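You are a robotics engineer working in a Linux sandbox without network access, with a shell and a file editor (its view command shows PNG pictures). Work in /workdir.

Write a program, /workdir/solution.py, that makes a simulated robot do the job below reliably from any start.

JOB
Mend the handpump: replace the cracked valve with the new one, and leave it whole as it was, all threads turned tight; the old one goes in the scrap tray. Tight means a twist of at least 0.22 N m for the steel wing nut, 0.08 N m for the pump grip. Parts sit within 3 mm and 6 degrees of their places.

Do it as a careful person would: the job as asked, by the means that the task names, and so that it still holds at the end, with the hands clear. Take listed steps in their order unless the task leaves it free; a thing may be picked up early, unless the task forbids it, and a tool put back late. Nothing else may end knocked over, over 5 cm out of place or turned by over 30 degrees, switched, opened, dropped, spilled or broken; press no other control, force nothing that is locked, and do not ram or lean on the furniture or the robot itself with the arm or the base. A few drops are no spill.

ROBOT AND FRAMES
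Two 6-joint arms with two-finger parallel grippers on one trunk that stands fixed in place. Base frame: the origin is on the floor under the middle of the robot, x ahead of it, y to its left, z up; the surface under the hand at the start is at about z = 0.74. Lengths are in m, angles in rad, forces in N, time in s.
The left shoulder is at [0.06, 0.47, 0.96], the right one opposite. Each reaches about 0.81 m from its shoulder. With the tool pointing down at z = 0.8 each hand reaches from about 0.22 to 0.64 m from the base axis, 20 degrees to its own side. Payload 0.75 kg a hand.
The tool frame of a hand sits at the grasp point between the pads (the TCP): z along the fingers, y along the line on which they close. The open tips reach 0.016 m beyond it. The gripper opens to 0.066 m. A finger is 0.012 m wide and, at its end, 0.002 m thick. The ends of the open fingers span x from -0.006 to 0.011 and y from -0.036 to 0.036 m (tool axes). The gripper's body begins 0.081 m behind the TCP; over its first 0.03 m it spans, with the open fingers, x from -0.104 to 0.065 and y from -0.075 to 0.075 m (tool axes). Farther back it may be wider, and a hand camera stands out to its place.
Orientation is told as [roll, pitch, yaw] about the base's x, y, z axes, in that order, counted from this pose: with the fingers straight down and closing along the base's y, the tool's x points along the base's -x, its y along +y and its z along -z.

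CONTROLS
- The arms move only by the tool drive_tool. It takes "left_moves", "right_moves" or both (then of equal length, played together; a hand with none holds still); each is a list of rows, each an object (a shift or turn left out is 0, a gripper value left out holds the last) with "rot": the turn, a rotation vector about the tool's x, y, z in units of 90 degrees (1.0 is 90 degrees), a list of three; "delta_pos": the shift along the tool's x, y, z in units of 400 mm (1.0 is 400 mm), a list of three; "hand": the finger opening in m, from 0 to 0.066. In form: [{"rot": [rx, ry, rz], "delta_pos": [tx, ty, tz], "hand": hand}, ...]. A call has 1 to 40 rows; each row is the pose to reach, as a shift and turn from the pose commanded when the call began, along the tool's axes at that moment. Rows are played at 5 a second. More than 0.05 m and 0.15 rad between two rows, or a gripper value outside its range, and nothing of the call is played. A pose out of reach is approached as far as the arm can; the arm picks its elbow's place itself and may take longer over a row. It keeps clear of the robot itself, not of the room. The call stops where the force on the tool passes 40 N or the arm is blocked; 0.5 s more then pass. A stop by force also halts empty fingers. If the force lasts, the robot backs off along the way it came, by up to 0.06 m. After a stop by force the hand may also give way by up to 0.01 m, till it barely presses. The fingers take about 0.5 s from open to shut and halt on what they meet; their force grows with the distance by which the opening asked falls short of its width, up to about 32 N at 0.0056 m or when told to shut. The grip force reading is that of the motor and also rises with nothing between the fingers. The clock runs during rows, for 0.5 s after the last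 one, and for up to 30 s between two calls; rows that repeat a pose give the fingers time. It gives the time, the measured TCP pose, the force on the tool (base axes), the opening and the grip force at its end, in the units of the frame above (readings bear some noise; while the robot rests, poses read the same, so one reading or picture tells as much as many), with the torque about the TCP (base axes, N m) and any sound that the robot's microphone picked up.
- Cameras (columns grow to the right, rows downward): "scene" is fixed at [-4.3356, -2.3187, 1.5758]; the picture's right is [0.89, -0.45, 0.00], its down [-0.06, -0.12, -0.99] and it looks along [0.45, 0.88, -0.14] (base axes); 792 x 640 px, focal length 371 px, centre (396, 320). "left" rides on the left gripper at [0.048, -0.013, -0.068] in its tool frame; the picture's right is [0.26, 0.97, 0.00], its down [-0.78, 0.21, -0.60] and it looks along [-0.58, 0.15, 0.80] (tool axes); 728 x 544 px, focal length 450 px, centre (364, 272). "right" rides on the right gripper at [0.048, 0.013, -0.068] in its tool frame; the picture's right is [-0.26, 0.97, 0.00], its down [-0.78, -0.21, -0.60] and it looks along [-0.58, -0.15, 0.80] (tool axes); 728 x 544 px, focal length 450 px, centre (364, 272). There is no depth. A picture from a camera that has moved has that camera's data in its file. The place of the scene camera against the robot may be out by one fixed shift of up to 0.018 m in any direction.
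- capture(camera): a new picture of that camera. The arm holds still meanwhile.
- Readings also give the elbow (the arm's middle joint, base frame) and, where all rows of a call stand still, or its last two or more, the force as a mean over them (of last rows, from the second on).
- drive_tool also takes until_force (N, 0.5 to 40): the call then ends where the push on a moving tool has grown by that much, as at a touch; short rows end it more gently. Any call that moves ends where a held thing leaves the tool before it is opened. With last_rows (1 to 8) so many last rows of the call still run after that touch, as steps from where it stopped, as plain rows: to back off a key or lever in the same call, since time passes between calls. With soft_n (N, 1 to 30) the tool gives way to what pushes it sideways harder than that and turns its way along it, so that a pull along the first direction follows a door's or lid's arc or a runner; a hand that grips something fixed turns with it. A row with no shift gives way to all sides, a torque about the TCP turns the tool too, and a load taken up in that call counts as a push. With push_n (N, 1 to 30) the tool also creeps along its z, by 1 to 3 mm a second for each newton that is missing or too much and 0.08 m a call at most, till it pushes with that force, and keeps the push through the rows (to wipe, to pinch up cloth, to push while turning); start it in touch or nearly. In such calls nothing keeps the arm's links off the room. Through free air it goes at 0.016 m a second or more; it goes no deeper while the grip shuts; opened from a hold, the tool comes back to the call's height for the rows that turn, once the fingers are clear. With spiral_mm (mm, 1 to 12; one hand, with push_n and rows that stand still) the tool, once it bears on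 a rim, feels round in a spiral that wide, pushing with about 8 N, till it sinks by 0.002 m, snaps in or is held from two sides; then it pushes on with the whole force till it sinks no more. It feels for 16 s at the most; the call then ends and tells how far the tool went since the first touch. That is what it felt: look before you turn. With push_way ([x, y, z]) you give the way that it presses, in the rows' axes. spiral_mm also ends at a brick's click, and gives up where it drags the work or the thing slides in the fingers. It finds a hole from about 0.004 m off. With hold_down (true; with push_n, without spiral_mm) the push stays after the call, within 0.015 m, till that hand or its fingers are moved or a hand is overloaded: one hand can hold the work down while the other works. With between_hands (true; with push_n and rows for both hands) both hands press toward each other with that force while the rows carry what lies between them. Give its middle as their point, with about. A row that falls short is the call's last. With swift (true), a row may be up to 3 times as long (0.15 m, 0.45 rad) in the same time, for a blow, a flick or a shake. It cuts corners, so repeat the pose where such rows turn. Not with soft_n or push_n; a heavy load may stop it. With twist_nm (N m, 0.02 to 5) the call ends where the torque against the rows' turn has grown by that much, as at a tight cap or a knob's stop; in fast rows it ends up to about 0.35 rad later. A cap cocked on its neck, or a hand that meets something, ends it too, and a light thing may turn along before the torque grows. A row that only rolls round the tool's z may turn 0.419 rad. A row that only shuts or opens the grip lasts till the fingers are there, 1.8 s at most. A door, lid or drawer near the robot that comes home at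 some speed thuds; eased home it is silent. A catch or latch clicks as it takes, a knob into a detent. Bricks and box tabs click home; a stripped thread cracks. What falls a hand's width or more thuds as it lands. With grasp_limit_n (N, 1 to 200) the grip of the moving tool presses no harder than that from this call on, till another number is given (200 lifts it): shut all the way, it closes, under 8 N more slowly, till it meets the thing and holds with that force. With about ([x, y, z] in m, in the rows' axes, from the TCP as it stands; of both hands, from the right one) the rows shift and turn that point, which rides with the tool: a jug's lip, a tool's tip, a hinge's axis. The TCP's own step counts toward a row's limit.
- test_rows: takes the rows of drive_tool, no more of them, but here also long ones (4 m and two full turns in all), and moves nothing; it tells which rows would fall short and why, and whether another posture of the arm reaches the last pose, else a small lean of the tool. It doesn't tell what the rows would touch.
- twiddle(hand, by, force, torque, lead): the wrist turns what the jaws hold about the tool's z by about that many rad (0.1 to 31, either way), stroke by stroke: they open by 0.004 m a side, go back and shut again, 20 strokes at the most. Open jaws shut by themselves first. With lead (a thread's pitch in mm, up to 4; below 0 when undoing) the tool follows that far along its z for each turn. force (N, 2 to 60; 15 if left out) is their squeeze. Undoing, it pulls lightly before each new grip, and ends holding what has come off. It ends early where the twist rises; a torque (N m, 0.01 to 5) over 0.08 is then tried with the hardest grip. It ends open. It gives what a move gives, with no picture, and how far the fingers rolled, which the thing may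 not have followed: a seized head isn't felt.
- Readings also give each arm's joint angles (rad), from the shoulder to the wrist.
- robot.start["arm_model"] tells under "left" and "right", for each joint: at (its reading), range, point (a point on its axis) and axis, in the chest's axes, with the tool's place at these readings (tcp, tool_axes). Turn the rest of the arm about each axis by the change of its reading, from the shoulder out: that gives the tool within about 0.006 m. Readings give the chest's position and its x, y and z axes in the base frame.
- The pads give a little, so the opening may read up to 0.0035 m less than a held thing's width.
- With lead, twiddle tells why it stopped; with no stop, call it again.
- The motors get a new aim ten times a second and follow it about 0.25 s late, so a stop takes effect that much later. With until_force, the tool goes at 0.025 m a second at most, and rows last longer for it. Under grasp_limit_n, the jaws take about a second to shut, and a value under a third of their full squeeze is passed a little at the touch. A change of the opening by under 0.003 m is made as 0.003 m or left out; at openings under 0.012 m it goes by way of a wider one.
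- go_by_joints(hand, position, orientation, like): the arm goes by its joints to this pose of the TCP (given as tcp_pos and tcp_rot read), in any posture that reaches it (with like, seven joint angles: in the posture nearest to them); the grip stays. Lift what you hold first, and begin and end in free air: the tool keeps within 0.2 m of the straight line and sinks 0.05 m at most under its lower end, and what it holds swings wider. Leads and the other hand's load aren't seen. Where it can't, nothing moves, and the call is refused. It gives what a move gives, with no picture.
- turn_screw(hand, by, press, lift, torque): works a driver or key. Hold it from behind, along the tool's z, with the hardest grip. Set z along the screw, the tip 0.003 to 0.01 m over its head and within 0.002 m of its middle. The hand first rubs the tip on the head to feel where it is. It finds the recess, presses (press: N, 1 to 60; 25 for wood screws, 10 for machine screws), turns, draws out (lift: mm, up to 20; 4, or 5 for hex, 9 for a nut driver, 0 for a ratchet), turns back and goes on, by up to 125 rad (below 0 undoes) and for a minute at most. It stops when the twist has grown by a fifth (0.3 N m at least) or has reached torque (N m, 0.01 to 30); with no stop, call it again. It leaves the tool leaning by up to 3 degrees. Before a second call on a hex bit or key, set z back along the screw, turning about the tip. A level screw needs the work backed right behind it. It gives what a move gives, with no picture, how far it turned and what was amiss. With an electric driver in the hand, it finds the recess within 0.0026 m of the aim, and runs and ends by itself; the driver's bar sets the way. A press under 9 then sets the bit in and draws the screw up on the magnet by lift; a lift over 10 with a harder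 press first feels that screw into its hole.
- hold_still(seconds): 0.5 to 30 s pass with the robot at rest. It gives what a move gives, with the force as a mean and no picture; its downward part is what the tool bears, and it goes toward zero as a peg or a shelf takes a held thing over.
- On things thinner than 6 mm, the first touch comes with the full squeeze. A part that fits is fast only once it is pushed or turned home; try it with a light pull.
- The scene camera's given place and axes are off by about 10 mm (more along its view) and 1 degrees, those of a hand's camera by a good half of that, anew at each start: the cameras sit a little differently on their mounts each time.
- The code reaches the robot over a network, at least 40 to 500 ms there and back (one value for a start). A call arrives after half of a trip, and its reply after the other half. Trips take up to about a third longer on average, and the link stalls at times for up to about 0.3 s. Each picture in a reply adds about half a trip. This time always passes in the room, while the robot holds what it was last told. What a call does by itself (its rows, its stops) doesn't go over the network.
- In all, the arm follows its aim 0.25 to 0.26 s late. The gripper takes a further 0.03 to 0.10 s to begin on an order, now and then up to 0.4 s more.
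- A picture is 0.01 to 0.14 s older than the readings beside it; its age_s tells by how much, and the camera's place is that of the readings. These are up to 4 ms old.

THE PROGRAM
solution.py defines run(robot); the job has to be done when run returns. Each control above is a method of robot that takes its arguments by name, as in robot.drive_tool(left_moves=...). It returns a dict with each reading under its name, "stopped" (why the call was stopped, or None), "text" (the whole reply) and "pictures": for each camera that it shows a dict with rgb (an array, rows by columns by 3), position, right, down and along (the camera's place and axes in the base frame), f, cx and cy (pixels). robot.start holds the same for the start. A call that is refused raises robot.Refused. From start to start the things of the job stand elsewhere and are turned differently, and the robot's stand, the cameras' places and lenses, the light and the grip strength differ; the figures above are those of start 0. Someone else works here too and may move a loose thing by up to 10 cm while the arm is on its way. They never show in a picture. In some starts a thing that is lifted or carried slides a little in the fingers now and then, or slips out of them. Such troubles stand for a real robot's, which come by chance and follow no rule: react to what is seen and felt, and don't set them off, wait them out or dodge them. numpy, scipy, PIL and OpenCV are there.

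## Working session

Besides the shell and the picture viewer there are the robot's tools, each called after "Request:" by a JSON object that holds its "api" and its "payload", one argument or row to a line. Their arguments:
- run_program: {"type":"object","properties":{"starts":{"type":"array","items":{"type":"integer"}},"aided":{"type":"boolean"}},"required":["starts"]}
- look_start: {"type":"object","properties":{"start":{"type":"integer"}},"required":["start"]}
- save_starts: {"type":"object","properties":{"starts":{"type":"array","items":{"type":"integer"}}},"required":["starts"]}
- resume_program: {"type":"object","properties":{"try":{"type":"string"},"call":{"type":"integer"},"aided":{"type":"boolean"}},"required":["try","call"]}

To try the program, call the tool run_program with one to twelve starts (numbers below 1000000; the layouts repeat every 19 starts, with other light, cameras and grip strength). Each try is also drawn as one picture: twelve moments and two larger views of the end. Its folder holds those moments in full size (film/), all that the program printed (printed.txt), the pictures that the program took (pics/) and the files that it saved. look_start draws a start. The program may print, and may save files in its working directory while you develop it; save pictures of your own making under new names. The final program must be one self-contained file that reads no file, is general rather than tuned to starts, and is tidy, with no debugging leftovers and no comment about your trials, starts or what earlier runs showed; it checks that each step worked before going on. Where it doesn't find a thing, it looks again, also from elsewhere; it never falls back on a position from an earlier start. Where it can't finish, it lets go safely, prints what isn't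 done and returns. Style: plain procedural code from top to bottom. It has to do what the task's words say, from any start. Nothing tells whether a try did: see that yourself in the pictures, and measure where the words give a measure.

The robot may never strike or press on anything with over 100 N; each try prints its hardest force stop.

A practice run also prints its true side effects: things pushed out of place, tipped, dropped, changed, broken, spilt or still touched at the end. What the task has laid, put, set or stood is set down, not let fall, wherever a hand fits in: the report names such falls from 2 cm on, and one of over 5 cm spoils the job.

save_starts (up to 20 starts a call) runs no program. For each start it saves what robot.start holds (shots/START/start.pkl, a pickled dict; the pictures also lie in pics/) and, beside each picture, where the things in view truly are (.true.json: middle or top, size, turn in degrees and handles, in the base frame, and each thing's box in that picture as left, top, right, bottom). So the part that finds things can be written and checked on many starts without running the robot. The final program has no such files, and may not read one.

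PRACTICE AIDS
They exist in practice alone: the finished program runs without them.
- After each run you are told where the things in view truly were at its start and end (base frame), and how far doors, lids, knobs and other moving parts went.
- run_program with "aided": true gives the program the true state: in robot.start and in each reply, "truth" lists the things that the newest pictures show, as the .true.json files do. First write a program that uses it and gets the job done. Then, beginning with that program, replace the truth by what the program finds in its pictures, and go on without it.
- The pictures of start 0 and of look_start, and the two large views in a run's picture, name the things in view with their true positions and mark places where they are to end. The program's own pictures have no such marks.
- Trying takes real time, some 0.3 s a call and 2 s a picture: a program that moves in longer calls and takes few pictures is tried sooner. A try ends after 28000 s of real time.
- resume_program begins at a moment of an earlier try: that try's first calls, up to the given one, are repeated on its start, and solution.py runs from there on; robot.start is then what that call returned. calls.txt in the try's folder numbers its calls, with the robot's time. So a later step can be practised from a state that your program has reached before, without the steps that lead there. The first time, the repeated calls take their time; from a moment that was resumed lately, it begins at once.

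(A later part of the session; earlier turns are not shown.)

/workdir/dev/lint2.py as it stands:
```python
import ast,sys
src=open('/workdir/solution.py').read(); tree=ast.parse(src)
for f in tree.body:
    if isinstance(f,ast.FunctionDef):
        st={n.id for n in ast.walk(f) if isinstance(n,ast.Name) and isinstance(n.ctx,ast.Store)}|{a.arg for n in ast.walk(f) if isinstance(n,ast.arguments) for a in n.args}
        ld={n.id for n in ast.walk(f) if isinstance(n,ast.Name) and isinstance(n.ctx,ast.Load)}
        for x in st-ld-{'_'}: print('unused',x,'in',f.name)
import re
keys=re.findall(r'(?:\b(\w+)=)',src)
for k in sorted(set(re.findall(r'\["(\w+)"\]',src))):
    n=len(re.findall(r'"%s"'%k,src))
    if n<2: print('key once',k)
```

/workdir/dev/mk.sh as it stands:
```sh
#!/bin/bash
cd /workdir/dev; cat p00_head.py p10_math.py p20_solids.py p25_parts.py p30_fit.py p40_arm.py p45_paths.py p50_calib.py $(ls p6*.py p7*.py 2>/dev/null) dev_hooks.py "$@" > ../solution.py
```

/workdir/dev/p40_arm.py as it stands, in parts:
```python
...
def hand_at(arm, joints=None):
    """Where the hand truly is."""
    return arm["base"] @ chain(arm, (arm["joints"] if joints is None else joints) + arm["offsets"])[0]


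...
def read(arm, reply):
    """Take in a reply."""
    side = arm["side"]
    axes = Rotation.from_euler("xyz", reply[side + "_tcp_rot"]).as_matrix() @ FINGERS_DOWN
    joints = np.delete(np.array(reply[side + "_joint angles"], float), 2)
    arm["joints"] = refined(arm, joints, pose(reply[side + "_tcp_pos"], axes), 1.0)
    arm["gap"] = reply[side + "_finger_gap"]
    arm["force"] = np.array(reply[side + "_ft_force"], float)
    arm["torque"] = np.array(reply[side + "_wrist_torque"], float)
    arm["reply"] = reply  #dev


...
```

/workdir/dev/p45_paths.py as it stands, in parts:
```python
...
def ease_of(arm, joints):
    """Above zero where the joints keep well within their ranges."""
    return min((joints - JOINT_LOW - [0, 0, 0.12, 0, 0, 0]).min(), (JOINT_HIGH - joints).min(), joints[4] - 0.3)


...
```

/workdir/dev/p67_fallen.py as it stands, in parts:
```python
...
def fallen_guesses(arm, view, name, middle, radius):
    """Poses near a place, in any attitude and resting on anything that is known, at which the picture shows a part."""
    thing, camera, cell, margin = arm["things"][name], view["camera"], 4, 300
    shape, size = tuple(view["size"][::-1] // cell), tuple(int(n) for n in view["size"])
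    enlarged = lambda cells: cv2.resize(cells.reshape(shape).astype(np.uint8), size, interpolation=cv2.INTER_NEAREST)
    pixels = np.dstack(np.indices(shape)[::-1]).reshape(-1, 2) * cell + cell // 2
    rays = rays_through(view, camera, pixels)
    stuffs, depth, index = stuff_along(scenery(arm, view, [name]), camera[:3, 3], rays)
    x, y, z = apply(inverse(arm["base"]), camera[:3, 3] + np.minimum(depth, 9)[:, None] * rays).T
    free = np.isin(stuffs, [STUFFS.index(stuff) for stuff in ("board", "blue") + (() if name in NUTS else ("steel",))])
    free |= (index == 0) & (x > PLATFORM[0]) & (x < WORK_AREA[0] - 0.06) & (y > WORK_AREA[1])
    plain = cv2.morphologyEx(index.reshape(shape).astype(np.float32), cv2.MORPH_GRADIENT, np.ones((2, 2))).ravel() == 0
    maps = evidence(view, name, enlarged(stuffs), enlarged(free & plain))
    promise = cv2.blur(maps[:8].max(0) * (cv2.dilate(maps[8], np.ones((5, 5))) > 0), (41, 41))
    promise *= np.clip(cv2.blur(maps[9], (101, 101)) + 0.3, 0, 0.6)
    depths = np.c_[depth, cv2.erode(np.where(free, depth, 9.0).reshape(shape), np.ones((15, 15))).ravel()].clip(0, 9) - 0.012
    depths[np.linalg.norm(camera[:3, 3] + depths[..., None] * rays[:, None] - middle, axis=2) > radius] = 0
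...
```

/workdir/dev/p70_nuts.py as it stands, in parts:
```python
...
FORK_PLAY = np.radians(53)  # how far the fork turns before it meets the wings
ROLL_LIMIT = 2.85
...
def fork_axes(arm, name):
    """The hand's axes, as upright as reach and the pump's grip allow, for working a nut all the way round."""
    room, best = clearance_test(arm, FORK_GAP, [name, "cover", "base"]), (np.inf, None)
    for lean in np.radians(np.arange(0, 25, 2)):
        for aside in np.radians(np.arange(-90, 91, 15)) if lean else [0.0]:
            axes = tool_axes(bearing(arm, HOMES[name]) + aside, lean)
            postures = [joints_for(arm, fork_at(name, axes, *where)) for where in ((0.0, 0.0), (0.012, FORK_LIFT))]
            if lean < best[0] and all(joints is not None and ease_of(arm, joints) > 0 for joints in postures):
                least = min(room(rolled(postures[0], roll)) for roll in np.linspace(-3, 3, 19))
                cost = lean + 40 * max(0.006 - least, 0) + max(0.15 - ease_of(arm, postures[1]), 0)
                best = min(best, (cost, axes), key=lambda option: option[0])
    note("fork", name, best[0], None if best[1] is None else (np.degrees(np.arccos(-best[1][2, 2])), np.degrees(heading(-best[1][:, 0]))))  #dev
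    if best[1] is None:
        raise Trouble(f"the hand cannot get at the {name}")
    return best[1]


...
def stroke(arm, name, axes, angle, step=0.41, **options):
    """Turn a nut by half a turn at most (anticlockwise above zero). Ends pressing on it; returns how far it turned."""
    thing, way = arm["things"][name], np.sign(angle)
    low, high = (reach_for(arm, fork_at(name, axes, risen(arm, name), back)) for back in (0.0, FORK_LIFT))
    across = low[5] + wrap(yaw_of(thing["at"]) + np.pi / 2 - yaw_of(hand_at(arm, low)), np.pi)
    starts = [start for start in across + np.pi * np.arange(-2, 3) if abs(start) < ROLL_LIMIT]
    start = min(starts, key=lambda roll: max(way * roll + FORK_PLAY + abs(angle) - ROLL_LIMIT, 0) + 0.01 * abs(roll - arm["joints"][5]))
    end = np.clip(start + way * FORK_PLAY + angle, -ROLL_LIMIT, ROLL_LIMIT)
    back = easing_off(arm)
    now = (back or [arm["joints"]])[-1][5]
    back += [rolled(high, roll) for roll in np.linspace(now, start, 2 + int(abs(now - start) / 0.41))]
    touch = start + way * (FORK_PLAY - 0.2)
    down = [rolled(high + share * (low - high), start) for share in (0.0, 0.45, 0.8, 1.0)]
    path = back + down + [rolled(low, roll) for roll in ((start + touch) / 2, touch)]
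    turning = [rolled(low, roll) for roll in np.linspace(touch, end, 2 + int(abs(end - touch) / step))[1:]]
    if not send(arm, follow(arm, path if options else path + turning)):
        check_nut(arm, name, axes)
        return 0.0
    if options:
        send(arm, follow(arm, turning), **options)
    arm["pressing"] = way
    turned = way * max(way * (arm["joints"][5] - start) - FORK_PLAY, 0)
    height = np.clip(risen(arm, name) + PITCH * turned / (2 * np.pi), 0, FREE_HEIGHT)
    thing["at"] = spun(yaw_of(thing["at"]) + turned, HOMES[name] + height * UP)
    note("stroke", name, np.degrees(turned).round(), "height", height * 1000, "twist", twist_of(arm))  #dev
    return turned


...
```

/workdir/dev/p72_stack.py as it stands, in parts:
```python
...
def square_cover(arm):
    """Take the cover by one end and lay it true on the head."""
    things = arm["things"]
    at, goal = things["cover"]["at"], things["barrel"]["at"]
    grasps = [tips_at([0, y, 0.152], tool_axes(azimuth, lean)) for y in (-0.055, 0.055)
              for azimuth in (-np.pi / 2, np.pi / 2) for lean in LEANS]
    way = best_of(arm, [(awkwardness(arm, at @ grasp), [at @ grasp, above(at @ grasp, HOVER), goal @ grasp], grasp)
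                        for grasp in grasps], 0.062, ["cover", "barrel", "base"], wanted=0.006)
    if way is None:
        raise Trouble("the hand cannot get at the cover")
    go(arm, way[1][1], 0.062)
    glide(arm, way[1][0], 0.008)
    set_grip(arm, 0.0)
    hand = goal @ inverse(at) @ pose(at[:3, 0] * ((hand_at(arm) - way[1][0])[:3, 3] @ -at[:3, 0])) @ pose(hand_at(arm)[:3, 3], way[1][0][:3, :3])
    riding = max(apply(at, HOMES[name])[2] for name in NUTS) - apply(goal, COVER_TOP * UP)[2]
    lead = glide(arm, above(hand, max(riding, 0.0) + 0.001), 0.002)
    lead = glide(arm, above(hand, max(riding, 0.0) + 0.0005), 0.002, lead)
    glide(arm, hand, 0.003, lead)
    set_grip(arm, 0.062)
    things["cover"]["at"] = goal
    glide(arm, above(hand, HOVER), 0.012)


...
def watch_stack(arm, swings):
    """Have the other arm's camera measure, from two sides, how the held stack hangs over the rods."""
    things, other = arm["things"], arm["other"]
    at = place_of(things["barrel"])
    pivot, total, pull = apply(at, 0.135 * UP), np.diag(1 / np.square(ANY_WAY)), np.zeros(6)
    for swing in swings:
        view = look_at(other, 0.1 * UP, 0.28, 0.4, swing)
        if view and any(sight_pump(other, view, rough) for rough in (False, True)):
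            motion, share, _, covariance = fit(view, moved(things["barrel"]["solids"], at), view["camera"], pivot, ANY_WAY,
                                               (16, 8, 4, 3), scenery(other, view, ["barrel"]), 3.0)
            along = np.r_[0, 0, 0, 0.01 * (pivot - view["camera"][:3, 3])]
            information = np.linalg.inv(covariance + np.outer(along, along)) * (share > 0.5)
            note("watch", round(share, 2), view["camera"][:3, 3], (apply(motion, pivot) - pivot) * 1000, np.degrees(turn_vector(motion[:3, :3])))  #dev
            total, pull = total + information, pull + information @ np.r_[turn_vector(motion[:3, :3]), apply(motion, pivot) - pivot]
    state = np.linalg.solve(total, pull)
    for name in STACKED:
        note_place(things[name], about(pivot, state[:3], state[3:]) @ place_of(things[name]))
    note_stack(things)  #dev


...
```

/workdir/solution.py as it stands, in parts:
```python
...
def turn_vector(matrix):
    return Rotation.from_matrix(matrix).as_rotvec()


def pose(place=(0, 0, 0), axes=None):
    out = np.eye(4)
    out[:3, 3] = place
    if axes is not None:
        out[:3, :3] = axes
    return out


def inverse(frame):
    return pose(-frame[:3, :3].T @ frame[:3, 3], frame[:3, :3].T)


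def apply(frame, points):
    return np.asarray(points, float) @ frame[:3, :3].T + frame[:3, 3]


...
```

```bash
cd /workdir; cat > /tmp/e.py <<'E'
import sys; sys.path.insert(0,'/workdir/dev'); from sub import *
sub('p45_paths.py','ease_of(arm, ','ease_of(',0)
sub('p70_nuts.py','ease_of(arm, ','ease_of(',0)
sub('p67_fallen.py','x, y, z = apply(inverse(arm["base"]), camera','x, y, _ = apply(inverse(arm["base"]), camera')
sub('p40_arm.py','''    arm["force"] = np.array(reply[side + "_ft_force"], float)\n''','''    arm["force"] = np.array(reply[side + "_ft_force"], float)  #dev\n''')
sub('p70_nuts.py','''    start = min(starts, key=lambda roll: max(way * roll + FORK_PLAY + abs(angle) - ROLL_LIMIT, 0) + 0.01 * abs(roll - arm["joints"][5]))
''','''    start = min(starts, key=lambda roll: max(way * roll + FORK_PLAY + abs(angle) - ROLL_LIMIT, 0)
                + 0.01 * abs(roll - arm["joints"][5]))
''')
sub('p72_stack.py','''    hand = goal @ inverse(at) @ pose(at[:3, 0] * ((hand_at(arm) - way[1][0])[:3, 3] @ -at[:3, 0])) @ pose(hand_at(arm)[:3, 3], way[1][0][:3, :3])
''','''    sideways = (hand_at(arm) - way[1][0])[:3, 3] @ at[:3, 0]
    hand = goal @ inverse(at) @ pose(hand_at(arm)[:3, 3] - sideways * at[:3, 0], way[1][0][:3, :3])
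''')
sub('p72_stack.py','''            total, pull = total + information, pull + information @ np.r_[turn_vector(motion[:3, :3]), apply(motion, pivot) - pivot]
''','''            total = total + information
            pull = pull + information @ np.r_[turn_vector(motion[:3, :3]), apply(motion, pivot) - pivot]
''')
E
python /tmp/e.py; python dev/fin.py; python dev/lint2.py | grep unused; python dev/lint.py | grep -v unused;  awk 'length>128 {print FILENAME": "FNR": "length}' solution.py; sed -n '/^def run/,$p' solution.py; cp solution.py dev/old/final_a.py
```

```text
def run_down(arm, name):
    """Screw a nut down in quick strokes till it is just short of its seat. The turns are counted by its wings."""
    axes, thing = fork_axes(arm, name), arm["things"][name]
    check_nut(arm, name, axes)
    for _ in range(6):
        seen = 2 * np.pi * (risen(arm, name) - thing["seat"]) / PITCH
        if seen > thing["to_seat"] + 6 * np.pi:  # it has turned without following its thread
            thing["to_seat"] = min(seen - 2 * np.pi, THREAD)
        angle, before = thing["to_seat"] - SHORT_OF_SEAT, yaw_of(thing["at"])
        if angle < 0.35:
            return
        angle = angle if angle < 3 * np.pi else np.pi * np.floor(angle / np.pi - 1.5)
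        spin_nut(arm, name, axes, -angle)
        check_nut(arm, name, axes)
        thing["to_seat"] -= angle - wrap(yaw_of(thing["at"]) - before + angle, np.pi)
    raise Slipped(f"the {name} does not run down its thread")


def press_on(arm, name, wanted, most):
    """Turn on in small steps till the twist is as wanted, and well above that at which the nut still gives way.

    Ends early where the wrist runs out of room or the fork creeps off. Returns the twist then wanted and that reached.
    """
    start, place, twists = arm["joints"][5], hand_at(arm)[:3, 3], [twist_of(arm)]
    while max(twists) - 0.2 < twists[-1] < wanted and arm["aim"][5] > -ROLL_LIMIT - 0.1:
        step = np.clip((wanted - twists[-1]) / 12 + 0.008, 0.015, 0.05)
        if not send(arm, [rolled(arm["aim"], arm["aim"][5] - step)] * 2):
            break
        twists.append(twist_of(arm))
        if step > 0.025 and twists[-1] - twists[-2] < 2.5 * step:
            wanted = np.clip(twists[-1] + 0.4, wanted, most)
        if (np.abs(hand_at(arm)[:3, 3] - place) > [0.008, 0.008, 0.004]).any():
            break
    arm["things"][name]["at"] = arm["things"][name]["at"] @ spun(arm["joints"][5] - start)
    return wanted, max(twists)


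def tighten(arm, name, most):
    """Turn a nut till it stands firm or takes the most twist that it is to get. It must then be seen on the cover."""
    axes, wanted, firm_tries = fork_axes(arm, name), FIRM_TWIST, 0
    check_nut(arm, name, axes)
    for _ in range(18):
        twist = 0.0
        if stroke(arm, name, axes, -1.7, 0.06, twist_nm=0.12) > -1.5 and arm["pressing"]:
            wanted, twist = press_on(arm, name, wanted, most)
        check_nut(arm, name, axes)
        firm_tries += twist > 0.8 * FIRM_TWIST
        if (twist >= wanted or firm_tries > 3) and risen(arm, name) < arm["things"][name]["seat"] + 0.002:
            return
    raise Trouble(f"the {name} does not come tight")


# ---------------------------------------------------------------- the pump's upper part
# Barrel, head, cover and plunger are lifted as one stack, by the barrel and from the side. The barrel is
# held low, so that the loose head stays clear of the fingers even if it slides in them.

SIDE_GRASP = pose([0, 0, 0.081], tool_axes(np.radians(-80), np.radians(74))) @ pose([0, 0, -0.01])
BARREL_WIDTH = 0.0565
PLUNGER_DROP = 0.018  # how far the plunger sinks once it is off the cage
LIFTED = 0.168  # the barrel's foot is then well above the rods
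ON_BENCH = -SEAT_FLOOR
LUGS_FOOT = 0.129


def backed(hand, distance):
    """A side grasp's pose, drawn back level."""
    return pose(-distance * unit(hand[:3, 2] * [1, 1, 0]) + 0.05 * distance * UP) @ hand


def stack_park(arm):
    """The pose on the bench at which the stack can be left."""
    options = []
    for x in np.arange(-0.1, 0.07, 0.02):
        for y in (0.23, 0.25, 0.27):
            for yaw in np.radians([0, 10, 20, 30, 40]):
                at = spun(yaw, [x, y, ON_BENCH])
                hand = at @ SIDE_GRASP
                options.append((0.5 * yaw + abs(x) + 3 * y, [above(hand, 0.01), above(backed(hand, 0.12), 0.01),
                                                             above(hand, LIFTED - ON_BENCH)], at))
    best = best_of(arm, options, BARREL_WIDTH)
    if best is None:
        raise Trouble("there is no room on the bench for the pump's upper part")
    return best[2]


def note_stack_at(things, at):
    """Note a pose for the standing barrel, and move the notes of cover and grip along with it."""
    motion = at @ inverse(things["barrel"]["at"])
    for name in STACKED:
        things[name]["at"] = motion @ things[name]["at"]
    sink_plunger(things)


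def stack_guesses(view, at):
    """Poses at which the stack may stand: first the noted one, then what the picture suggests on the bench near by."""
    yield at
    rests = [spun(yaw_of(at) + yaw, ON_BENCH * UP) for yaw in np.radians(np.arange(-48, 49, 12))]
    yield from likely_places(view, SHAPES["barrel"] + COVER, view["camera"], rests, at[:3, 3], 0.12, 1.0)


def see_stack(arm, view):
    """Note how barrel, cover and grip stand. Tells whether they are there."""
    things = arm["things"]
    before = things["barrel"]["at"]
    for guess in stack_guesses(view, before):
        note_stack_at(things, guess)
        at, share = refit(arm, view, "barrel", guess, STANDING, (12, 6, 3))
        note_stack_at(things, at if share >= 0.6 else before)
        if share >= 0.6:
            break
    else:
        return False
    riding = [above(at, 0.021)] + [at @ about(HOMES[name], [-0.175 * np.sign(HOMES[name][1]), 0, 0]) for name in NUTS]
    if not (best_fit(arm, view, "cover", [things["cover"]["at"], at], [0.01, 0.01, 0.1, 0.004, 0.004, 0.001], (14, 8, 4, 3))
            or best_fit(arm, view, "cover", riding, ANY_WAY, (14, 8, 4, 3))):
        return False
    turned = [things["grip"]["at"] @ spun(yaw) for yaw in (0.0, 0.3, -0.3, 0.6, -0.6)]
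    best_fit(arm, view, "grip", turned, [0.01, 0.01, 0.1, 0.004, 0.004, 0.001], (14, 8, 4, 3))
    return True


def cover_miss(things):
    """How far the cover's holes are from those of the head."""
    holes = [HOMES[name] for name in NUTS]
    return np.linalg.norm(apply(place_of(things["cover"]), holes) - apply(place_of(things["barrel"]), holes), axis=1).max()


def square_cover(arm):
    """Take the cover by one end and lay it true on the head."""
    things = arm["things"]
    at, goal = things["cover"]["at"], things["barrel"]["at"]
    grasps = [tips_at([0, y, 0.152], tool_axes(azimuth, lean)) for y in (-0.055, 0.055)
              for azimuth in (-np.pi / 2, np.pi / 2) for lean in LEANS]
    way = best_of(arm, [(awkwardness(arm, at @ grasp), [at @ grasp, above(at @ grasp, HOVER), goal @ grasp], grasp)
                        for grasp in grasps], 0.062, ["cover", "barrel", "base"], wanted=0.006)
    if way is None:
        raise Trouble("the hand cannot get at the cover")
    go(arm, way[1][1], 0.062)
    glide(arm, way[1][0], 0.008)
    set_grip(arm, 0.0)
    sideways = (hand_at(arm) - way[1][0])[:3, 3] @ at[:3, 0]
    hand = goal @ inverse(at) @ pose(hand_at(arm)[:3, 3] - sideways * at[:3, 0], way[1][0][:3, :3])
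    riding = max(apply(at, HOMES[name])[2] for name in NUTS) - apply(goal, COVER_TOP * UP)[2]
    lead = glide(arm, above(hand, max(riding, 0.0) + 0.001), 0.002)
    lead = glide(arm, above(hand, max(riding, 0.0) + 0.0005), 0.002, lead)
    glide(arm, hand, 0.003, lead)
    set_grip(arm, 0.062)
    things["cover"]["at"] = goal
    glide(arm, above(hand, HOVER), 0.012)


def square_grip(arm):
    """Turn the pump's grip back to how it stood, by shutting the fingers on it."""
    grip = arm["things"]["grip"]
    grasps = [tips_at(0.206 * UP, tool_axes(azimuth, lean)) for azimuth in (0, np.pi) for lean in LEANS]
    way = best_of(arm, [(awkwardness(arm, grasp), [grasp, above(grasp, HOVER)]) for grasp in grasps], 0.05)
    if way and abs(wrap(yaw_of(grip["at"]), np.pi)) > np.radians(3.5):
        go(arm, way[1][1], 0.05)
        glide(arm, way[1][0], 0.008)
        set_grip(arm, 0.018)
        set_grip(arm, 0.05)
        grip["at"] = np.eye(4)
        glide(arm, way[1][1], 0.012)


def grasp_stack(arm):
    things = arm["things"]
    hand = things["barrel"]["at"] @ SIDE_GRASP
    go(arm, above(backed(hand, 0.12), 0.01), OPEN)
    lead = glide(arm, backed(hand, 0.05), 0.012)
    glide(arm, hand, 0.005, lead)
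    set_grip(arm, 0.0)
    if abs(arm["gap"] - BARREL_WIDTH) > 0.004:
        leave_stack(arm)
        raise Slipped("the fingers missed the barrel")
    count_as_held(arm, STACKED)
    arm["load"] = 1.0


def leave_stack(arm):
    hand = hand_at(arm)
    set_grip(arm, OPEN)
    glide(arm, backed(hand, 0.05), 0.008)
    glide(arm, above(backed(hand, 0.12), 0.01), 0.015)


def move_stack(arm, at, step):
    """Take the held stack to a pose, slowly enough for the loose cover to stay put."""
    glide(arm, at @ inverse(arm["things"]["barrel"]["in_hand"]), step)


def see_stack_in_hand(arm):
    """Note how far the barrel has slid down in the fingers. Tells whether the head is still well clear of them."""
    things, view = arm["things"], look(arm)
    maps, at, scores = edge_maps(view, 1.0), place_of(things["barrel"]), []
    solids = [dict(HEAD[0], edges=CREASES)] + SPOUT + moved(BARREL, np.eye(4), HIDES)
    hiding = moved(fingers(view["gap"]), hand_at(arm), HIDES)
    slides = np.arange(-0.004, 0.04, 0.001)
    for slide in slides:
        _, pixels, normals, _, _ = visible_edges(view, moved(solids, above(at, -slide)) + hiding, view["camera"], 4.0)
        columns, rows = (pixels + 1).astype(int).T
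        scores.append(maps[way_of(normals), rows, columns].sum() / max(len(rows), 40))
    for name in STACKED:
        note_place(things[name], above(place_of(things[name]), -slides[np.argmax(scores)]))
    slid = (inverse(things["barrel"]["in_hand"]) - SIDE_GRASP)[2, 3]
    return slid < 0.016 and abs(arm["gap"] - arm["width"]) < 0.0012


def release_stack(arm, at):
    """Let the stack down the last bit to where it is to stand, and draw the hand back."""
    things = arm["things"]
    move_stack(arm, above(at, 0.004), 0.004)
    arm["load"] = 0.0
    glide(arm, above(hand_at(arm), at[2, 3] - place_of(things["barrel"])[2, 3]), 0.002)
    count_as_let_go(arm)
    note_stack_at(things, at)
    leave_stack(arm)


def sink_plunger(things):
    """Note that the plunger rests on the cage in the pump, and hangs from the cover anywhere else."""
    barrel, grip = place_of(things["barrel"]), place_of(things["grip"])
    drop = 0.0 if at_home(things, "barrel", 0.01) else PLUNGER_DROP
    note_place(things["grip"], above(grip, barrel[2, 3] - drop - grip[2, 3]))


def raise_stack(arm):
    """Lift the stack from where it stands to above the rods. If it slides too far, it is stood there again."""
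    things = arm["things"]
    start = things["barrel"]["at"]
    grasp_stack(arm)
    for height, step in ((start[2, 3] + 0.035, 0.004), (LIFTED, 0.007)):
        move_stack(arm, above(start, height - start[2, 3]), step)
        sink_plunger(things)
        if not see_stack_in_hand(arm):
            stand_stack(arm, start)
            raise Slipped("the barrel has slid in the fingers")


def stand_stack(arm, at):
    """Let the held stack down on the pump or on the bench, from straight above."""
    if at[2, 3] > ON_BENCH / 2 and place_of(arm["things"]["barrel"])[2, 3] > ROD_TOP - LUGS_FOOT:
        thread_stack(arm)
    elif at[2, 3] < ON_BENCH / 2:
        move_stack(arm, above(at, 0.025), 0.008)
        see_stack_in_hand(arm)
    release_stack(arm, at)


def carry_stack(arm, at):
    """Move the standing stack to a pose on the pump or on the bench."""
    raise_stack(arm)
    move_stack(arm, above(at, LIFTED - at[2, 3]), 0.005)
    see_stack_in_hand(arm)
    stand_stack(arm, at)


def find_stack(arm):
    """Look at the standing stack till it is made out."""
    things = arm["things"]
    x, y, _ = things["barrel"]["at"][:3, 3]
    note_stack_at(things, spun(yaw_of(things["barrel"]["at"]), [x, y, 0.0 if np.hypot(x, y) < 0.1 else ON_BENCH]))
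    make_way(arm["other"])
    for swing in (0.0, 0.5, -0.5, 0.9, -0.9):
        view = look_at(arm, apply(things["barrel"]["at"], 0.13 * UP), 0.24, 0.1, swing)
        if view and at_home(things, "barrel", 0.01):
            sight_pump(arm, view, without=["cover", "grip"])
        if view and see_stack(arm, view):
            return
    raise Trouble("the pump's upper part is not to be found")


def check_stack(arm):
    """Look at the standing stack, and see to it that its cover lies as true as the hand can lay it."""
    for allowed in (0.0012, 0.0016, 0.002, 0.003, 0.003):
        find_stack(arm)
        if cover_miss(arm["things"]) < max(allowed, 0.0025 * at_home(arm["things"], "barrel", 0.01)):
            return
        square_cover(arm)
    raise Trouble("the cover does not lie true")


def watch_stack(arm, swings):
    """Have the other arm's camera measure, from two sides, how the held stack hangs over the rods."""
    things, other = arm["things"], arm["other"]
    at = place_of(things["barrel"])
    pivot, total, pull = apply(at, 0.135 * UP), np.diag(1 / np.square(ANY_WAY)), np.zeros(6)
    for swing in swings:
        view = look_at(other, 0.1 * UP, 0.28, 0.4, swing)
        if view and any(sight_pump(other, view, rough) for rough in (False, True)):
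            motion, share, _, covariance = fit(view, moved(things["barrel"]["solids"], at), view["camera"], pivot, ANY_WAY,
                                               (16, 8, 4, 3), scenery(other, view, ["barrel"]), 3.0)
            along = np.r_[0, 0, 0, 0.01 * (pivot - view["camera"][:3, 3])]
            information = np.linalg.inv(covariance + np.outer(along, along)) * (share > 0.5)
            total = total + information
            pull = pull + information @ np.r_[turn_vector(motion[:3, :3]), apply(motion, pivot) - pivot]
    state = np.linalg.solve(total, pull)
    for name in STACKED:
        note_place(things[name], about(pivot, state[:3], state[3:]) @ place_of(things[name]))


def thread_stack(arm):
    """Let the held stack down till the rods have gone through head and cover."""
    barrel, swings = arm["things"]["barrel"], [-0.55, 0.55]
    clear = ROD_TOP - LUGS_FOOT + 0.005
    for x, y, yaw in [(0, 0, 0), (0, 0, 0), (1, 0, 0), (-1, 0, 0), (0, 1, 0), (0, -1, 0), (0, 0, 1), (0, 0, -1)] * 2:
        move_stack(arm, pose((clear + 0.018) * UP), 0.007)
        watch_stack(arm, swings)
        swings.reverse()
        hand = spun(0.025 * yaw, [0.0015 * x, 0.0015 * y, 0]) @ inverse(barrel["in_hand"])
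        lead = home_in(arm, above(hand, clear), 0.008)
        for start, end in ((clear, clear - 0.013), (clear - 0.013, clear - 0.029)):
            glide(arm, above(hand, end), 0.002, lead, above(hand, start))
            if place_of(barrel)[2, 3] > end + 0.003:
                break
        else:
            return
    raise Trouble("the pump's upper part does not go down the rods")


# ---------------------------------------------------------------- the job, step by step

LEFT_TOUR = [(0.27, 0.1, 0.6, 0), (0.26, 0.1, -0.3, 0), (0.24, 0.75, 0.6, 0), (0.24, 0.75, -0.45, 0),
             (0.25, 0.0, 0.0, -1.0), (0.26, 0.1, 0.0, 1.2), (0.25, 0.0, 0.0, 0)]
RIGHT_TOUR = [(0.32, 0.1, 0.0, 0), (0.3, 0.1, -0.5, 0.6), (0.3, 0.6, 0.5, 0), (0.28, 0.3, 0.0, -0.7)]


def attempts(arm, name, count=5):
    """Count the attempts at a part; before each but the first, look for it unless a hand holds it."""
    for attempt in range(count):
        if attempt and not arm["things"][name]["holder"]:
            recover(arm, name)
        yield attempt
    raise Trouble(f"the {name} would not stay in the fingers or in its place")


def get_to_know(left):
    right = left["other"]
    make_way(right)
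    learn_camera(left)
    find_pump(left)
    learn_arm(left, LEFT_TOUR)
    right["base"] = left["base"]
    make_way(left)
    learn_camera(right)
    learn_arm(right, RIGHT_TOUR)
    find(right, "tray")
    find(right, "new valve")
    make_way(right)


def take_out(arm, name):
    """Take a part out of the pump and stand it on the bench."""
    thing = arm["things"][name]
    for _ in attempts(arm, name):
        if on_bench(thing) and not thing["holder"]:
            return
        try:
            place = free_place([arm], name)
            if name in NUTS and not thing["holder"]:
                unscrew(arm, name, leans_for(arm, name, place))
            fetch(arm, name, place)
            return set_down(arm, name, place)
        except Trouble as trouble:
            print(trouble)


def put_in(arm, name):
    """Put a part from the bench into the pump; a nut, on the end of its rod."""
    thing = arm["things"][name]
    place = HOMES[name] + (FREE_HEIGHT * UP if name in NUTS else 0)
    for _ in attempts(arm, name):
        try:
            if not sits(thing, place):
                fetch(arm, name, place)
                fit_in(arm, name, place, (ROD_TOP if name in NUTS else SEAT_RIM) - place[2])
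                if not (see_in_pump(arm, look(arm), name) and sits(thing, place)):
                    raise Slipped(f"the {name} does not sit as it should")
            return
        except Trouble as trouble:
            print(trouble)


def sits(thing, place):
    return not thing["holder"] and np.linalg.norm(thing["at"][:3, 3] - place) < 0.0028 and tilt_of(thing["at"]) < 0.09


def scrap_old_valve(left):
    things, name = left["things"], "old valve"
    for _ in attempts(left, name, 6):
        try:
            if in_tray(things):
                return
            place = apply(things["tray"]["at"], TRAY_FLOOR * UP)
            costs = [(min([lean + cost for lean, cost in leans_for(one, name, place).items()] + [np.inf]), one)
                     for one in (left, left["other"])]
            arm = left if costs[0][0] < max(costs[1][0], 0.65) else left["other"]
            fetch(arm, name, place)
            at = bring_over(arm, name, place, 0.07)
            view = look(arm)
            see_in_hand(arm, view, name)
            if not spot(arm, view, "tray", place, 0.1):
                find(arm, "tray")
            floor = apply(things["tray"]["at"], TRAY_FLOOR * UP)
            if np.linalg.norm(floor - place) > 0.012 or apart(place_of(things[name]), above(at, 0.07))[0] > 0.012:
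                raise Slipped("the tray is not where it was")
            lower(arm, name, pose(floor, at[:3, :3]))
            if not (best_fit(arm, look(arm), name, [things[name]["at"]], ANY_WAY, least=0.4) and in_tray(things)):
                raise Slipped("the old valve is not seen in the tray")
            make_way(left["other"])
            return
        except Trouble as trouble:
            print(trouble)


def in_tray(things):
    valve = things["old valve"]
    return not valve["holder"] and (np.abs((inverse(things["tray"]["at"]) @ valve["at"])[:3, 3]) < [0.05, 0.035, 0.015]).all()


def open_pump(arm):
    for _ in range(5):
        try:
            check_stack(arm)
            if not at_home(arm["things"], "barrel", 0.01):
                return
            carry_stack(arm, stack_park(arm))
        except Slipped as slip:
            print(slip)
    raise Trouble("the barrel would not stay in the fingers")


def close_pump(arm):
    for _ in range(5):
        try:
            check_stack(arm)
            if at_home(arm["things"], "barrel"):
                return square_grip(arm)
            carry_stack(arm, np.eye(4))
        except Slipped as slip:
            print(slip)
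    raise Trouble("the pump's upper part does not sit on its base")


def screw_on(arm, name):
    for _ in attempts(arm, name, 3):
        try:
            if not at_home(arm["things"], name, FREE_HEIGHT + 0.002):
                put_in(arm, name)
                arm["things"][name]["to_seat"] = THREAD
            return run_down(arm, name)
        except Slipped as slip:
            print(slip)


def tighten_nuts(arm):
    """Bed the cover against both nuts and ease it again; then tighten them for good, and feel the first once more."""
    tighten(arm, "left nut", 0.6)
    spin_nut(arm, "left nut", fork_axes(arm, "left nut"), 2 * np.pi)
    for name, most in (("right nut", 0.75), ("left nut", 1.2), ("right nut", 0.75)):
        tighten(arm, name, most)
    find_stack(arm)
    square_grip(arm)


STEPS = [  # what is to be done, the function that does it, and the part that it works on
    ("find the pump, the new valve and the scrap tray", get_to_know),
    ("take off the left wing nut", take_out, "left nut"),
    ("take off the right wing nut", take_out, "right nut"),
    ("lift off barrel, head and cover", open_pump),
    ("take out the cage", take_out, "cage"),
    ("put the cracked valve in the scrap tray", scrap_old_valve),
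    ("put in the new valve", put_in, "new valve"),
    ("put back the cage", put_in, "cage"),
    ("put back barrel, head and cover", close_pump),
    ("screw on the left wing nut", screw_on, "left nut"),
    ("screw on the right wing nut", screw_on, "right nut"),
    ("tighten the wing nuts", tighten_nuts),
]


def set_up(robot):
    things = {name: new_thing(solids, pose(HOMES[name]) if name not in ("new valve", "tray") else None)
              for name, solids in SHAPES.items()}
    left, right = new_arm(robot, "left", things), new_arm(robot, "right", things)
    left["other"], right["other"] = right, left
    return left


def put_down_load(arm):
    """Stand whatever the hand holds on the bench."""
    things = arm["things"]
    if things["barrel"]["holder"] is arm:
        park, at = stack_park(arm), place_of(things["barrel"])
        move_stack(arm, above(at, LIFTED - at[2, 3]), 0.007)
        move_stack(arm, above(park, LIFTED - ON_BENCH), 0.005)
        stand_stack(arm, park)
    for name in GRIPS:
        if things[name]["holder"] is arm:
            set_down(arm, name, free_place([arm], name))


def run(robot):
    left, done = set_up(robot), 0
    try:
        for _, step, *part in STEPS:
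            step(left, *part)
            done += 1
    except (Trouble, robot.Refused) as trouble:
        print("Cannot go on:", trouble)
    for arm in (left, left["other"]):
        for action in (put_down_load, make_way):
            try:
                action(arm)
            except (Trouble, robot.Refused) as trouble:
                print(f"While clearing the {arm['side']} hand:", trouble)
    for title, *_ in STEPS[done:]:
        print("Not done:", title)
    if done == len(STEPS):
        print("The pump is mended.")
```

Request:
{"api": "run_program", "payload": {
  "starts": [300,301,302,303,304,305,306,307,308,309,310,311]
}}

```text
start 300: the program ran to its end; ended at 1500 s after 545 calls; force stops 0; side effects: none; picture: runs/046_start300/film.png
truly, at the start (base frame, m): new valve middle [0.318, 0.051, 0.751], turned 125.0 degrees; pump barrel middle [0.49, 0.1, 0.82], turned -90.0 degrees; pump plunger middle [0.49, 0.1, 0.875], turned -90.0 degrees; spout head middle [0.467, 0.1, 0.875], turned -90.0 degrees; pump cover middle [0.49, 0.1, 0.903], turned -90.0 degrees; steel wing nut middle [0.49, 0.16, 0.913], turned -90.0 degrees; steel wing nut middle [0.49, 0.04, 0.913], turned -90.0 degrees; pump grip middle [0.49, 0.1, 0.948], turned -90.0 degrees; scrap top [0.63, -0.2, 0.744], turned -90.0 degrees
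truly, at the end (base frame, m): pump barrel middle [0.49, 0.1, 0.82], turned -93.0 degrees; pump plunger middle [0.49, 0.1, 0.875], turned -90.0 degrees; spout head middle [0.467, 0.1, 0.875], turned -90.0 degrees; pump cover middle [0.49, 0.101, 0.903], turned -91.0 degrees; steel wing nut middle [0.49, 0.16, 0.913], turned -32.0 degrees; steel wing nut middle [0.49, 0.04, 0.913], turned -104.0 degrees; pump grip middle [0.49, 0.1, 0.948], turned -90.0 degrees; cracked valve middle [0.633, -0.2, 0.755], turned -136.0 degrees; scrap top [0.63, -0.2, 0.744], turned -90.0 degrees
The pump is mended.

start 301: the program ran to its end; ended at 1356 s after 482 calls; force stops 0; side effects: none; picture: runs/046_start301/film.png
truly, at the start (base frame, m): new valve middle [0.395, -0.109, 0.751], turned -18.0 degrees; pump barrel middle [0.49, 0.1, 0.82], turned -90.0 degrees; pump plunger middle [0.49, 0.1, 0.875], turned -90.0 degrees; spout head middle [0.467, 0.1, 0.875], turned -90.0 degrees; pump cover middle [0.49, 0.1, 0.903], turned -90.0 degrees; steel wing nut middle [0.49, 0.16, 0.913], turned -90.0 degrees; steel wing nut middle [0.49, 0.04, 0.913], turned -90.0 degrees; pump grip middle [0.49, 0.1, 0.948], turned -90.0 degrees; scrap top [0.544, -0.11, 0.744], turned -128.0 degrees; scrap tray middle [0.544, -0.11, 0.755], turned -128.0 degrees
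truly, at the end (base frame, m): pump barrel middle [0.49, 0.1, 0.82], turned -90.0 degrees; pump plunger middle [0.49, 0.099, 0.875], turned -90.0 degrees; spout head middle [0.467, 0.1, 0.875], turned -90.0 degrees; pump cover middle [0.491, 0.099, 0.903], turned -90.0 degrees; steel wing nut middle [0.49, 0.16, 0.913], turned 151.0 degrees; steel wing nut middle [0.49, 0.04, 0.913], turned -150.0 degrees; pump grip middle [0.49, 0.099, 0.948], turned -90.0 degrees
the left hand has lost what it held
The pump is mended.

start 302: the program ran to its end; ended at 1282 s after 476 calls; force stops 0; side effects: none; picture: runs/046_start302/film.png
truly, at the start (base frame, m): new valve middle [0.409, -0.093, 0.751], turned -82.0 degrees; pump barrel middle [0.49, 0.1, 0.82], turned -90.0 degrees; spout head middle [0.467, 0.1, 0.875], turned -90.0 degrees; pump cover middle [0.49, 0.1, 0.903], turned -90.0 degrees; steel wing nut middle [0.49, 0.16, 0.913], turned -90.0 degrees; steel wing nut middle [0.49, 0.04, 0.913], turned -90.0 degrees; scrap top [0.545, -0.089, 0.744], turned 177.0 degrees; scrap tray middle [0.545, -0.089, 0.755], turned 177.0 degrees
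truly, at the end (base frame, m): pump barrel middle [0.49, 0.1, 0.82], turned -90.0 degrees; pump plunger middle [0.49, 0.1, 0.875], turned -91.0 degrees; spout head middle [0.467, 0.1, 0.875], turned -90.0 degrees; pump cover middle [0.491, 0.101, 0.903], turned -90.0 degrees; steel wing nut middle [0.49, 0.16, 0.913], turned -34.0 degrees; steel wing nut middle [0.49, 0.04, 0.913], turned 1.0 degrees; pump grip middle [0.49, 0.1, 0.948], turned -91.0 degrees; cracked valve middle [0.542, -0.091, 0.755], turned -116.0 degrees; scrap top [0.545, -0.089, 0.744], turned 177.0 degrees
The pump is mended.

start 303: the program ran to its end; ended at 1295 s after 447 calls; force stops 0; side effects: none; picture: runs/046_start303/film.png
truly, at the start (base frame, m): new valve middle [0.441, -0.02, 0.751], turned 71.0 degrees; pump barrel middle [0.49, 0.15, 0.82], turned -90.0 degrees; spout head middle [0.467, 0.15, 0.875], turned -90.0 degrees; pump cover middle [0.49, 0.15, 0.903], turned -90.0 degrees; steel wing nut middle [0.49, 0.21, 0.913], turned -90.0 degrees; pump grip middle [0.49, 0.15, 0.948], turned -90.0 degrees; scrap top [0.63, -0.15, 0.744], turned -90.0 degrees
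truly, at the end (base frame, m): pump barrel middle [0.49, 0.15, 0.82], turned -91.0 degrees; pump plunger middle [0.49, 0.15, 0.875], turned -91.0 degrees; spout head middle [0.467, 0.151, 0.875], turned -91.0 degrees; pump cover middle [0.49, 0.15, 0.903], turned -91.0 degrees; steel wing nut middle [0.49, 0.21, 0.913], turned -30.0 degrees; steel wing nut middle [0.49, 0.09, 0.913], turned -136.0 degrees; pump grip middle [0.49, 0.15, 0.948], turned -91.0 degrees; cracked valve middle [0.631, -0.149, 0.755], turned -129.0 degrees; scrap top [0.63, -0.15, 0.744], turned -90.0 degrees
The pump is mended.

start 304: the program ran to its end; ended at 1561 s after 513 calls; force stops 0; side effects: none; picture: runs/046_start304/film.png
truly, at the start (base frame, m): new valve middle [0.357, -0.06, 0.751], turned -46.0 degrees; pump barrel middle [0.49, 0.1, 0.82], turned -90.0 degrees; pump plunger middle [0.49, 0.1, 0.875], turned -90.0 degrees; spout head middle [0.467, 0.1, 0.875], turned -90.0 degrees; pump cover middle [0.49, 0.1, 0.903], turned -90.0 degrees; steel wing nut middle [0.49, 0.16, 0.913], turned -90.0 degrees; steel wing nut middle [0.49, 0.04, 0.913], turned -90.0 degrees; pump grip middle [0.49, 0.1, 0.948], turned -90.0 degrees; scrap top [0.63, -0.2, 0.744], turned -90.0 degrees
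truly, at the end (base frame, m): pump barrel middle [0.491, 0.1, 0.82], turned -89.0 degrees; pump plunger middle [0.491, 0.1, 0.875], turned -88.0 degrees; spout head middle [0.467, 0.1, 0.875], turned -90.0 degrees; pump cover middle [0.491, 0.101, 0.903], turned -90.0 degrees; steel wing nut middle [0.49, 0.16, 0.913], turned -33.0 degrees; steel wing nut middle [0.49, 0.04, 0.913], turned -105.0 degrees; pump grip middle [0.491, 0.1, 0.948], turned -88.0 degrees; cracked valve middle [0.631, -0.198, 0.755], turned -144.0 degrees; scrap top [0.63, -0.2, 0.744], turned -90.0 degrees
the left hand has lost what it held
The pump is mended.

start 305: the program ran to its end; ended at 1573 s after 516 calls; force stops 1, the hardest at 50 N; side effects: none; picture: runs/046_start305/film.png
truly, at the start (base frame, m): new valve middle [0.37, 0.132, 0.751], turned -93.0 degrees; pump barrel middle [0.49, 0.1, 0.82], turned -90.0 degrees; spout head middle [0.467, 0.1, 0.875], turned -90.0 degrees; pump cover middle [0.49, 0.1, 0.903], turned -90.0 degrees; steel wing nut middle [0.49, 0.16, 0.913], turned -90.0 degrees; steel wing nut middle [0.49, 0.04, 0.913], turned -90.0 degrees; pump grip middle [0.49, 0.1, 0.948], turned -90.0 degrees; scrap top [0.507, -0.151, 0.744], turned 131.0 degrees; scrap tray middle [0.507, -0.151, 0.755], turned 131.0 degrees
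truly, at the end (base frame, m): pump barrel middle [0.49, 0.1, 0.82], turned -91.0 degrees; pump plunger middle [0.49, 0.1, 0.875], turned -91.0 degrees; spout head middle [0.466, 0.1, 0.875], turned -91.0 degrees; pump cover middle [0.49, 0.1, 0.903], turned -90.0 degrees; steel wing nut middle [0.49, 0.16, 0.913], turned -30.0 degrees; steel wing nut middle [0.49, 0.04, 0.913], turned 30.0 degrees; pump grip middle [0.49, 0.1, 0.948], turned -91.0 degrees; cracked valve middle [0.508, -0.151, 0.755], turned 1.0 degrees; scrap top [0.507, -0.151, 0.744], turned 131.0 degrees
the left hand has lost what it held
the left hand has lost what it held
the left hand has lost what it held
The pump is mended.

start 306: the program ran to its end; ended at 1258 s after 439 calls; force stops 0; side effects: none; picture: runs/046_start306/film.png
truly, at the start (base frame, m): pump barrel middle [0.49, 0.2, 0.82], turned -90.0 degrees; pump plunger middle [0.49, 0.2, 0.875], turned -90.0 degrees; spout head middle [0.467, 0.2, 0.875], turned -90.0 degrees; pump cover middle [0.49, 0.2, 0.903], turned -90.0 degrees; steel wing nut middle [0.49, 0.26, 0.913], turned -90.0 degrees; pump grip middle [0.49, 0.2, 0.948], turned -90.0 degrees; scrap top [0.505, -0.087, 0.744], turned 25.0 degrees; scrap tray middle [0.505, -0.087, 0.755], turned 25.0 degrees
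truly, at the end (base frame, m): pump barrel middle [0.49, 0.2, 0.82], turned -91.0 degrees; pump plunger middle [0.489, 0.2, 0.875], turned -90.0 degrees; spout head middle [0.467, 0.2, 0.875], turned -91.0 degrees; pump cover middle [0.49, 0.2, 0.903], turned -91.0 degrees; steel wing nut middle [0.49, 0.26, 0.913], turned -28.0 degrees; steel wing nut middle [0.49, 0.14, 0.913], turned -133.0 degrees; pump grip middle [0.489, 0.2, 0.948], turned -90.0 degrees; crusher crank middle [0.539, -0.611, 0.773], turned -2.0 degrees
The pump is mended.

start 307: the program ran to its end; ended at 1281 s after 457 calls; force stops 0; side effects: none; picture: runs/046_start307/film.png
truly, at the start (base frame, m): new valve middle [0.365, 0.164, 0.751], turned -94.0 degrees; pump barrel middle [0.49, 0.15, 0.82], turned -90.0 degrees; spout head middle [0.467, 0.15, 0.875], turned -90.0 degrees; pump cover middle [0.49, 0.15, 0.903], turned -90.0 degrees; steel wing nut middle [0.49, 0.21, 0.913], turned -90.0 degrees; steel wing nut middle [0.49, 0.09, 0.913], turned -90.0 degrees; pump grip middle [0.49, 0.15, 0.948], turned -90.0 degrees; scrap top [0.63, -0.15, 0.744], turned -90.0 degrees
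truly, at the end (base frame, m): pump barrel middle [0.49, 0.15, 0.82], turned -91.0 degrees; pump plunger middle [0.49, 0.15, 0.875], turned -90.0 degrees; spout head middle [0.467, 0.15, 0.875], turned -91.0 degrees; pump cover middle [0.49, 0.15, 0.903], turned -91.0 degrees; steel wing nut middle [0.49, 0.21, 0.913], turned 150.0 degrees; steel wing nut middle [0.49, 0.09, 0.913], turned -139.0 degrees; pump grip middle [0.49, 0.15, 0.948], turned -90.0 degrees; cracked valve middle [0.633, -0.149, 0.755], turned -133.0 degrees; scrap top [0.63, -0.15, 0.744], turned -90.0 degrees
The pump is mended.

start 308: the program ran to its end; ended at 1218 s after 427 calls; force stops 0; side effects: none; picture: runs/046_start308/film.png
truly, at the start (base frame, m): new valve middle [0.296, 0.049, 0.751], turned 68.0 degrees; pump barrel middle [0.49, 0.3, 0.82], turned -90.0 degrees; spout head middle [0.467, 0.3, 0.875], turned -90.0 degrees; pump cover middle [0.49, 0.3, 0.903], turned -90.0 degrees; steel wing nut middle [0.49, 0.36, 0.913], turned -90.0 degrees; steel wing nut middle [0.49, 0.24, 0.913], turned -90.0 degrees; pump grip middle [0.49, 0.3, 0.948], turned -90.0 degrees; scrap top [0.534, 0.034, 0.744], turned 171.0 degrees
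truly, at the end (base frame, m): pump barrel middle [0.49, 0.299, 0.82], turned -90.0 degrees; spout head middle [0.467, 0.3, 0.875], turned -91.0 degrees; pump cover middle [0.49, 0.3, 0.903], turned -91.0 degrees; steel wing nut middle [0.49, 0.36, 0.913], turned -12.0 degrees; steel wing nut middle [0.49, 0.24, 0.913], turned 59.0 degrees; pump grip middle [0.49, 0.299, 0.948], turned -90.0 degrees; cracked valve middle [0.535, 0.034, 0.755], turned -130.0 degrees; scrap top [0.534, 0.034, 0.744], turned 171.0 degrees; crusher crank middle [0.539, -0.512, 0.773], turned -2.0 degrees
The pump is mended.

start 309: the program ran to its end; ended at 1260 s after 463 calls; force stops 0; side effects: none; picture: runs/046_start309/film.png
truly, at the start (base frame, m): new valve middle [0.609, 0.187, 0.751], turned -113.0 degrees; pump barrel middle [0.49, 0.2, 0.82], turned -90.0 degrees; spout head middle [0.467, 0.2, 0.875], turned -90.0 degrees; pump cover middle [0.49, 0.2, 0.903], turned -90.0 degrees; steel wing nut middle [0.49, 0.26, 0.913], turned -90.0 degrees; steel wing nut middle [0.49, 0.14, 0.913], turned -90.0 degrees; pump grip middle [0.49, 0.2, 0.948], turned -90.0 degrees; scrap top [0.435, -0.056, 0.744], turned -123.0 degrees; scrap tray middle [0.435, -0.056, 0.755], turned -123.0 degrees
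truly, at the end (base frame, m): pump barrel middle [0.49, 0.2, 0.82], turned -91.0 degrees; pump plunger middle [0.491, 0.2, 0.875], turned -91.0 degrees; spout head middle [0.467, 0.201, 0.875], turned -90.0 degrees; pump cover middle [0.49, 0.201, 0.903], turned -91.0 degrees; steel wing nut middle [0.49, 0.26, 0.913], turned 147.0 degrees; steel wing nut middle [0.49, 0.14, 0.913], turned -131.0 degrees; pump grip middle [0.491, 0.2, 0.948], turned -91.0 degrees; cracked valve middle [0.435, -0.058, 0.755], turned 14.0 degrees; scrap top [0.435, -0.056, 0.744], turned -123.0 degrees; crusher crank middle [0.539, -0.612, 0.773], turned -2.0 degrees
The pump is mended.

start 310: the program ran to its end; ended at 1343 s after 471 calls; force stops 0; side effects: none; picture: runs/046_start310/film.png
truly, at the start (base frame, m): new valve middle [0.567, -0.004, 0.751], turned -68.0 degrees; pump barrel middle [0.49, 0.15, 0.82], turned -90.0 degrees; pump plunger middle [0.49, 0.15, 0.875], turned -90.0 degrees; spout head middle [0.467, 0.15, 0.875], turned -90.0 degrees; pump cover middle [0.49, 0.15, 0.903], turned -90.0 degrees; steel wing nut middle [0.49, 0.21, 0.913], turned -90.0 degrees; pump grip middle [0.49, 0.15, 0.948], turned -90.0 degrees; scrap top [0.63, -0.15, 0.744], turned -90.0 degrees
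truly, at the end (base frame, m): pump barrel middle [0.49, 0.151, 0.82], turned -90.0 degrees; pump plunger middle [0.491, 0.151, 0.875], turned -88.0 degrees; spout head middle [0.467, 0.15, 0.875], turned -90.0 degrees; pump cover middle [0.491, 0.151, 0.903], turned -90.0 degrees; steel wing nut middle [0.49, 0.21, 0.913], turned -31.0 degrees; steel wing nut middle [0.49, 0.09, 0.913], turned -136.0 degrees; pump grip middle [0.491, 0.151, 0.948], turned -88.0 degrees; cracked valve middle [0.63, -0.151, 0.755], turned -127.0 degrees; scrap top [0.63, -0.15, 0.744], turned -90.0 degrees
The pump is mended.

start 311: the program ran to its end; ended at 1440 s after 511 calls; force stops 0; side effects: none; picture: runs/046_start311/film.png
truly, at the start (base frame, m): new valve middle [0.392, -0.097, 0.751], turned -113.0 degrees; pump barrel middle [0.49, 0.1, 0.82], turned -90.0 degrees; spout head middle [0.467, 0.1, 0.875], turned -90.0 degrees; pump cover middle [0.49, 0.1, 0.903], turned -90.0 degrees; steel wing nut middle [0.49, 0.16, 0.913], turned -90.0 degrees; steel wing nut middle [0.49, 0.04, 0.913], turned -90.0 degrees; pump grip middle [0.49, 0.1, 0.948], turned -90.0 degrees; scrap top [0.63, -0.2, 0.744], turned -90.0 degrees
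truly, at the end (base frame, m): pump barrel middle [0.49, 0.099, 0.82], turned -92.0 degrees; pump plunger middle [0.49, 0.099, 0.875], turned -90.0 degrees; spout head middle [0.467, 0.1, 0.875], turned -91.0 degrees; pump cover middle [0.491, 0.1, 0.903], turned -90.0 degrees; steel wing nut middle [0.49, 0.16, 0.913], turned -31.0 degrees; steel wing nut middle [0.49, 0.04, 0.913], turned 72.0 degrees; pump grip middle [0.49, 0.099, 0.948], turned -90.0 degrees; cracked valve middle [0.629, -0.2, 0.755], turned -136.0 degrees; scrap top [0.63, -0.2, 0.744], turned -90.0 degrees
The pump is mended.
```

```bash
cd /workdir; ls runs/046_start305 | head; ls runs/046_start305/pics | wc -l; head -5 runs/046_start305/calls.txt | cut -c1-220; for s in 301 304 305; do echo == $s; grep -niE "stop|left the|thud|slip|force" runs/046_start$s/calls.txt | cut -c1-200 | head -20; done
```

```text
calls.txt
film
film.png
pics
printed.txt
solution.py
210
1 0.9 s go_by_joints
2 1.9 s go_by_joints
3 6.2 s drive_tool
4 8.3 s drive_tool
5 8.5 s capture
== 301
== 304
== 305
```

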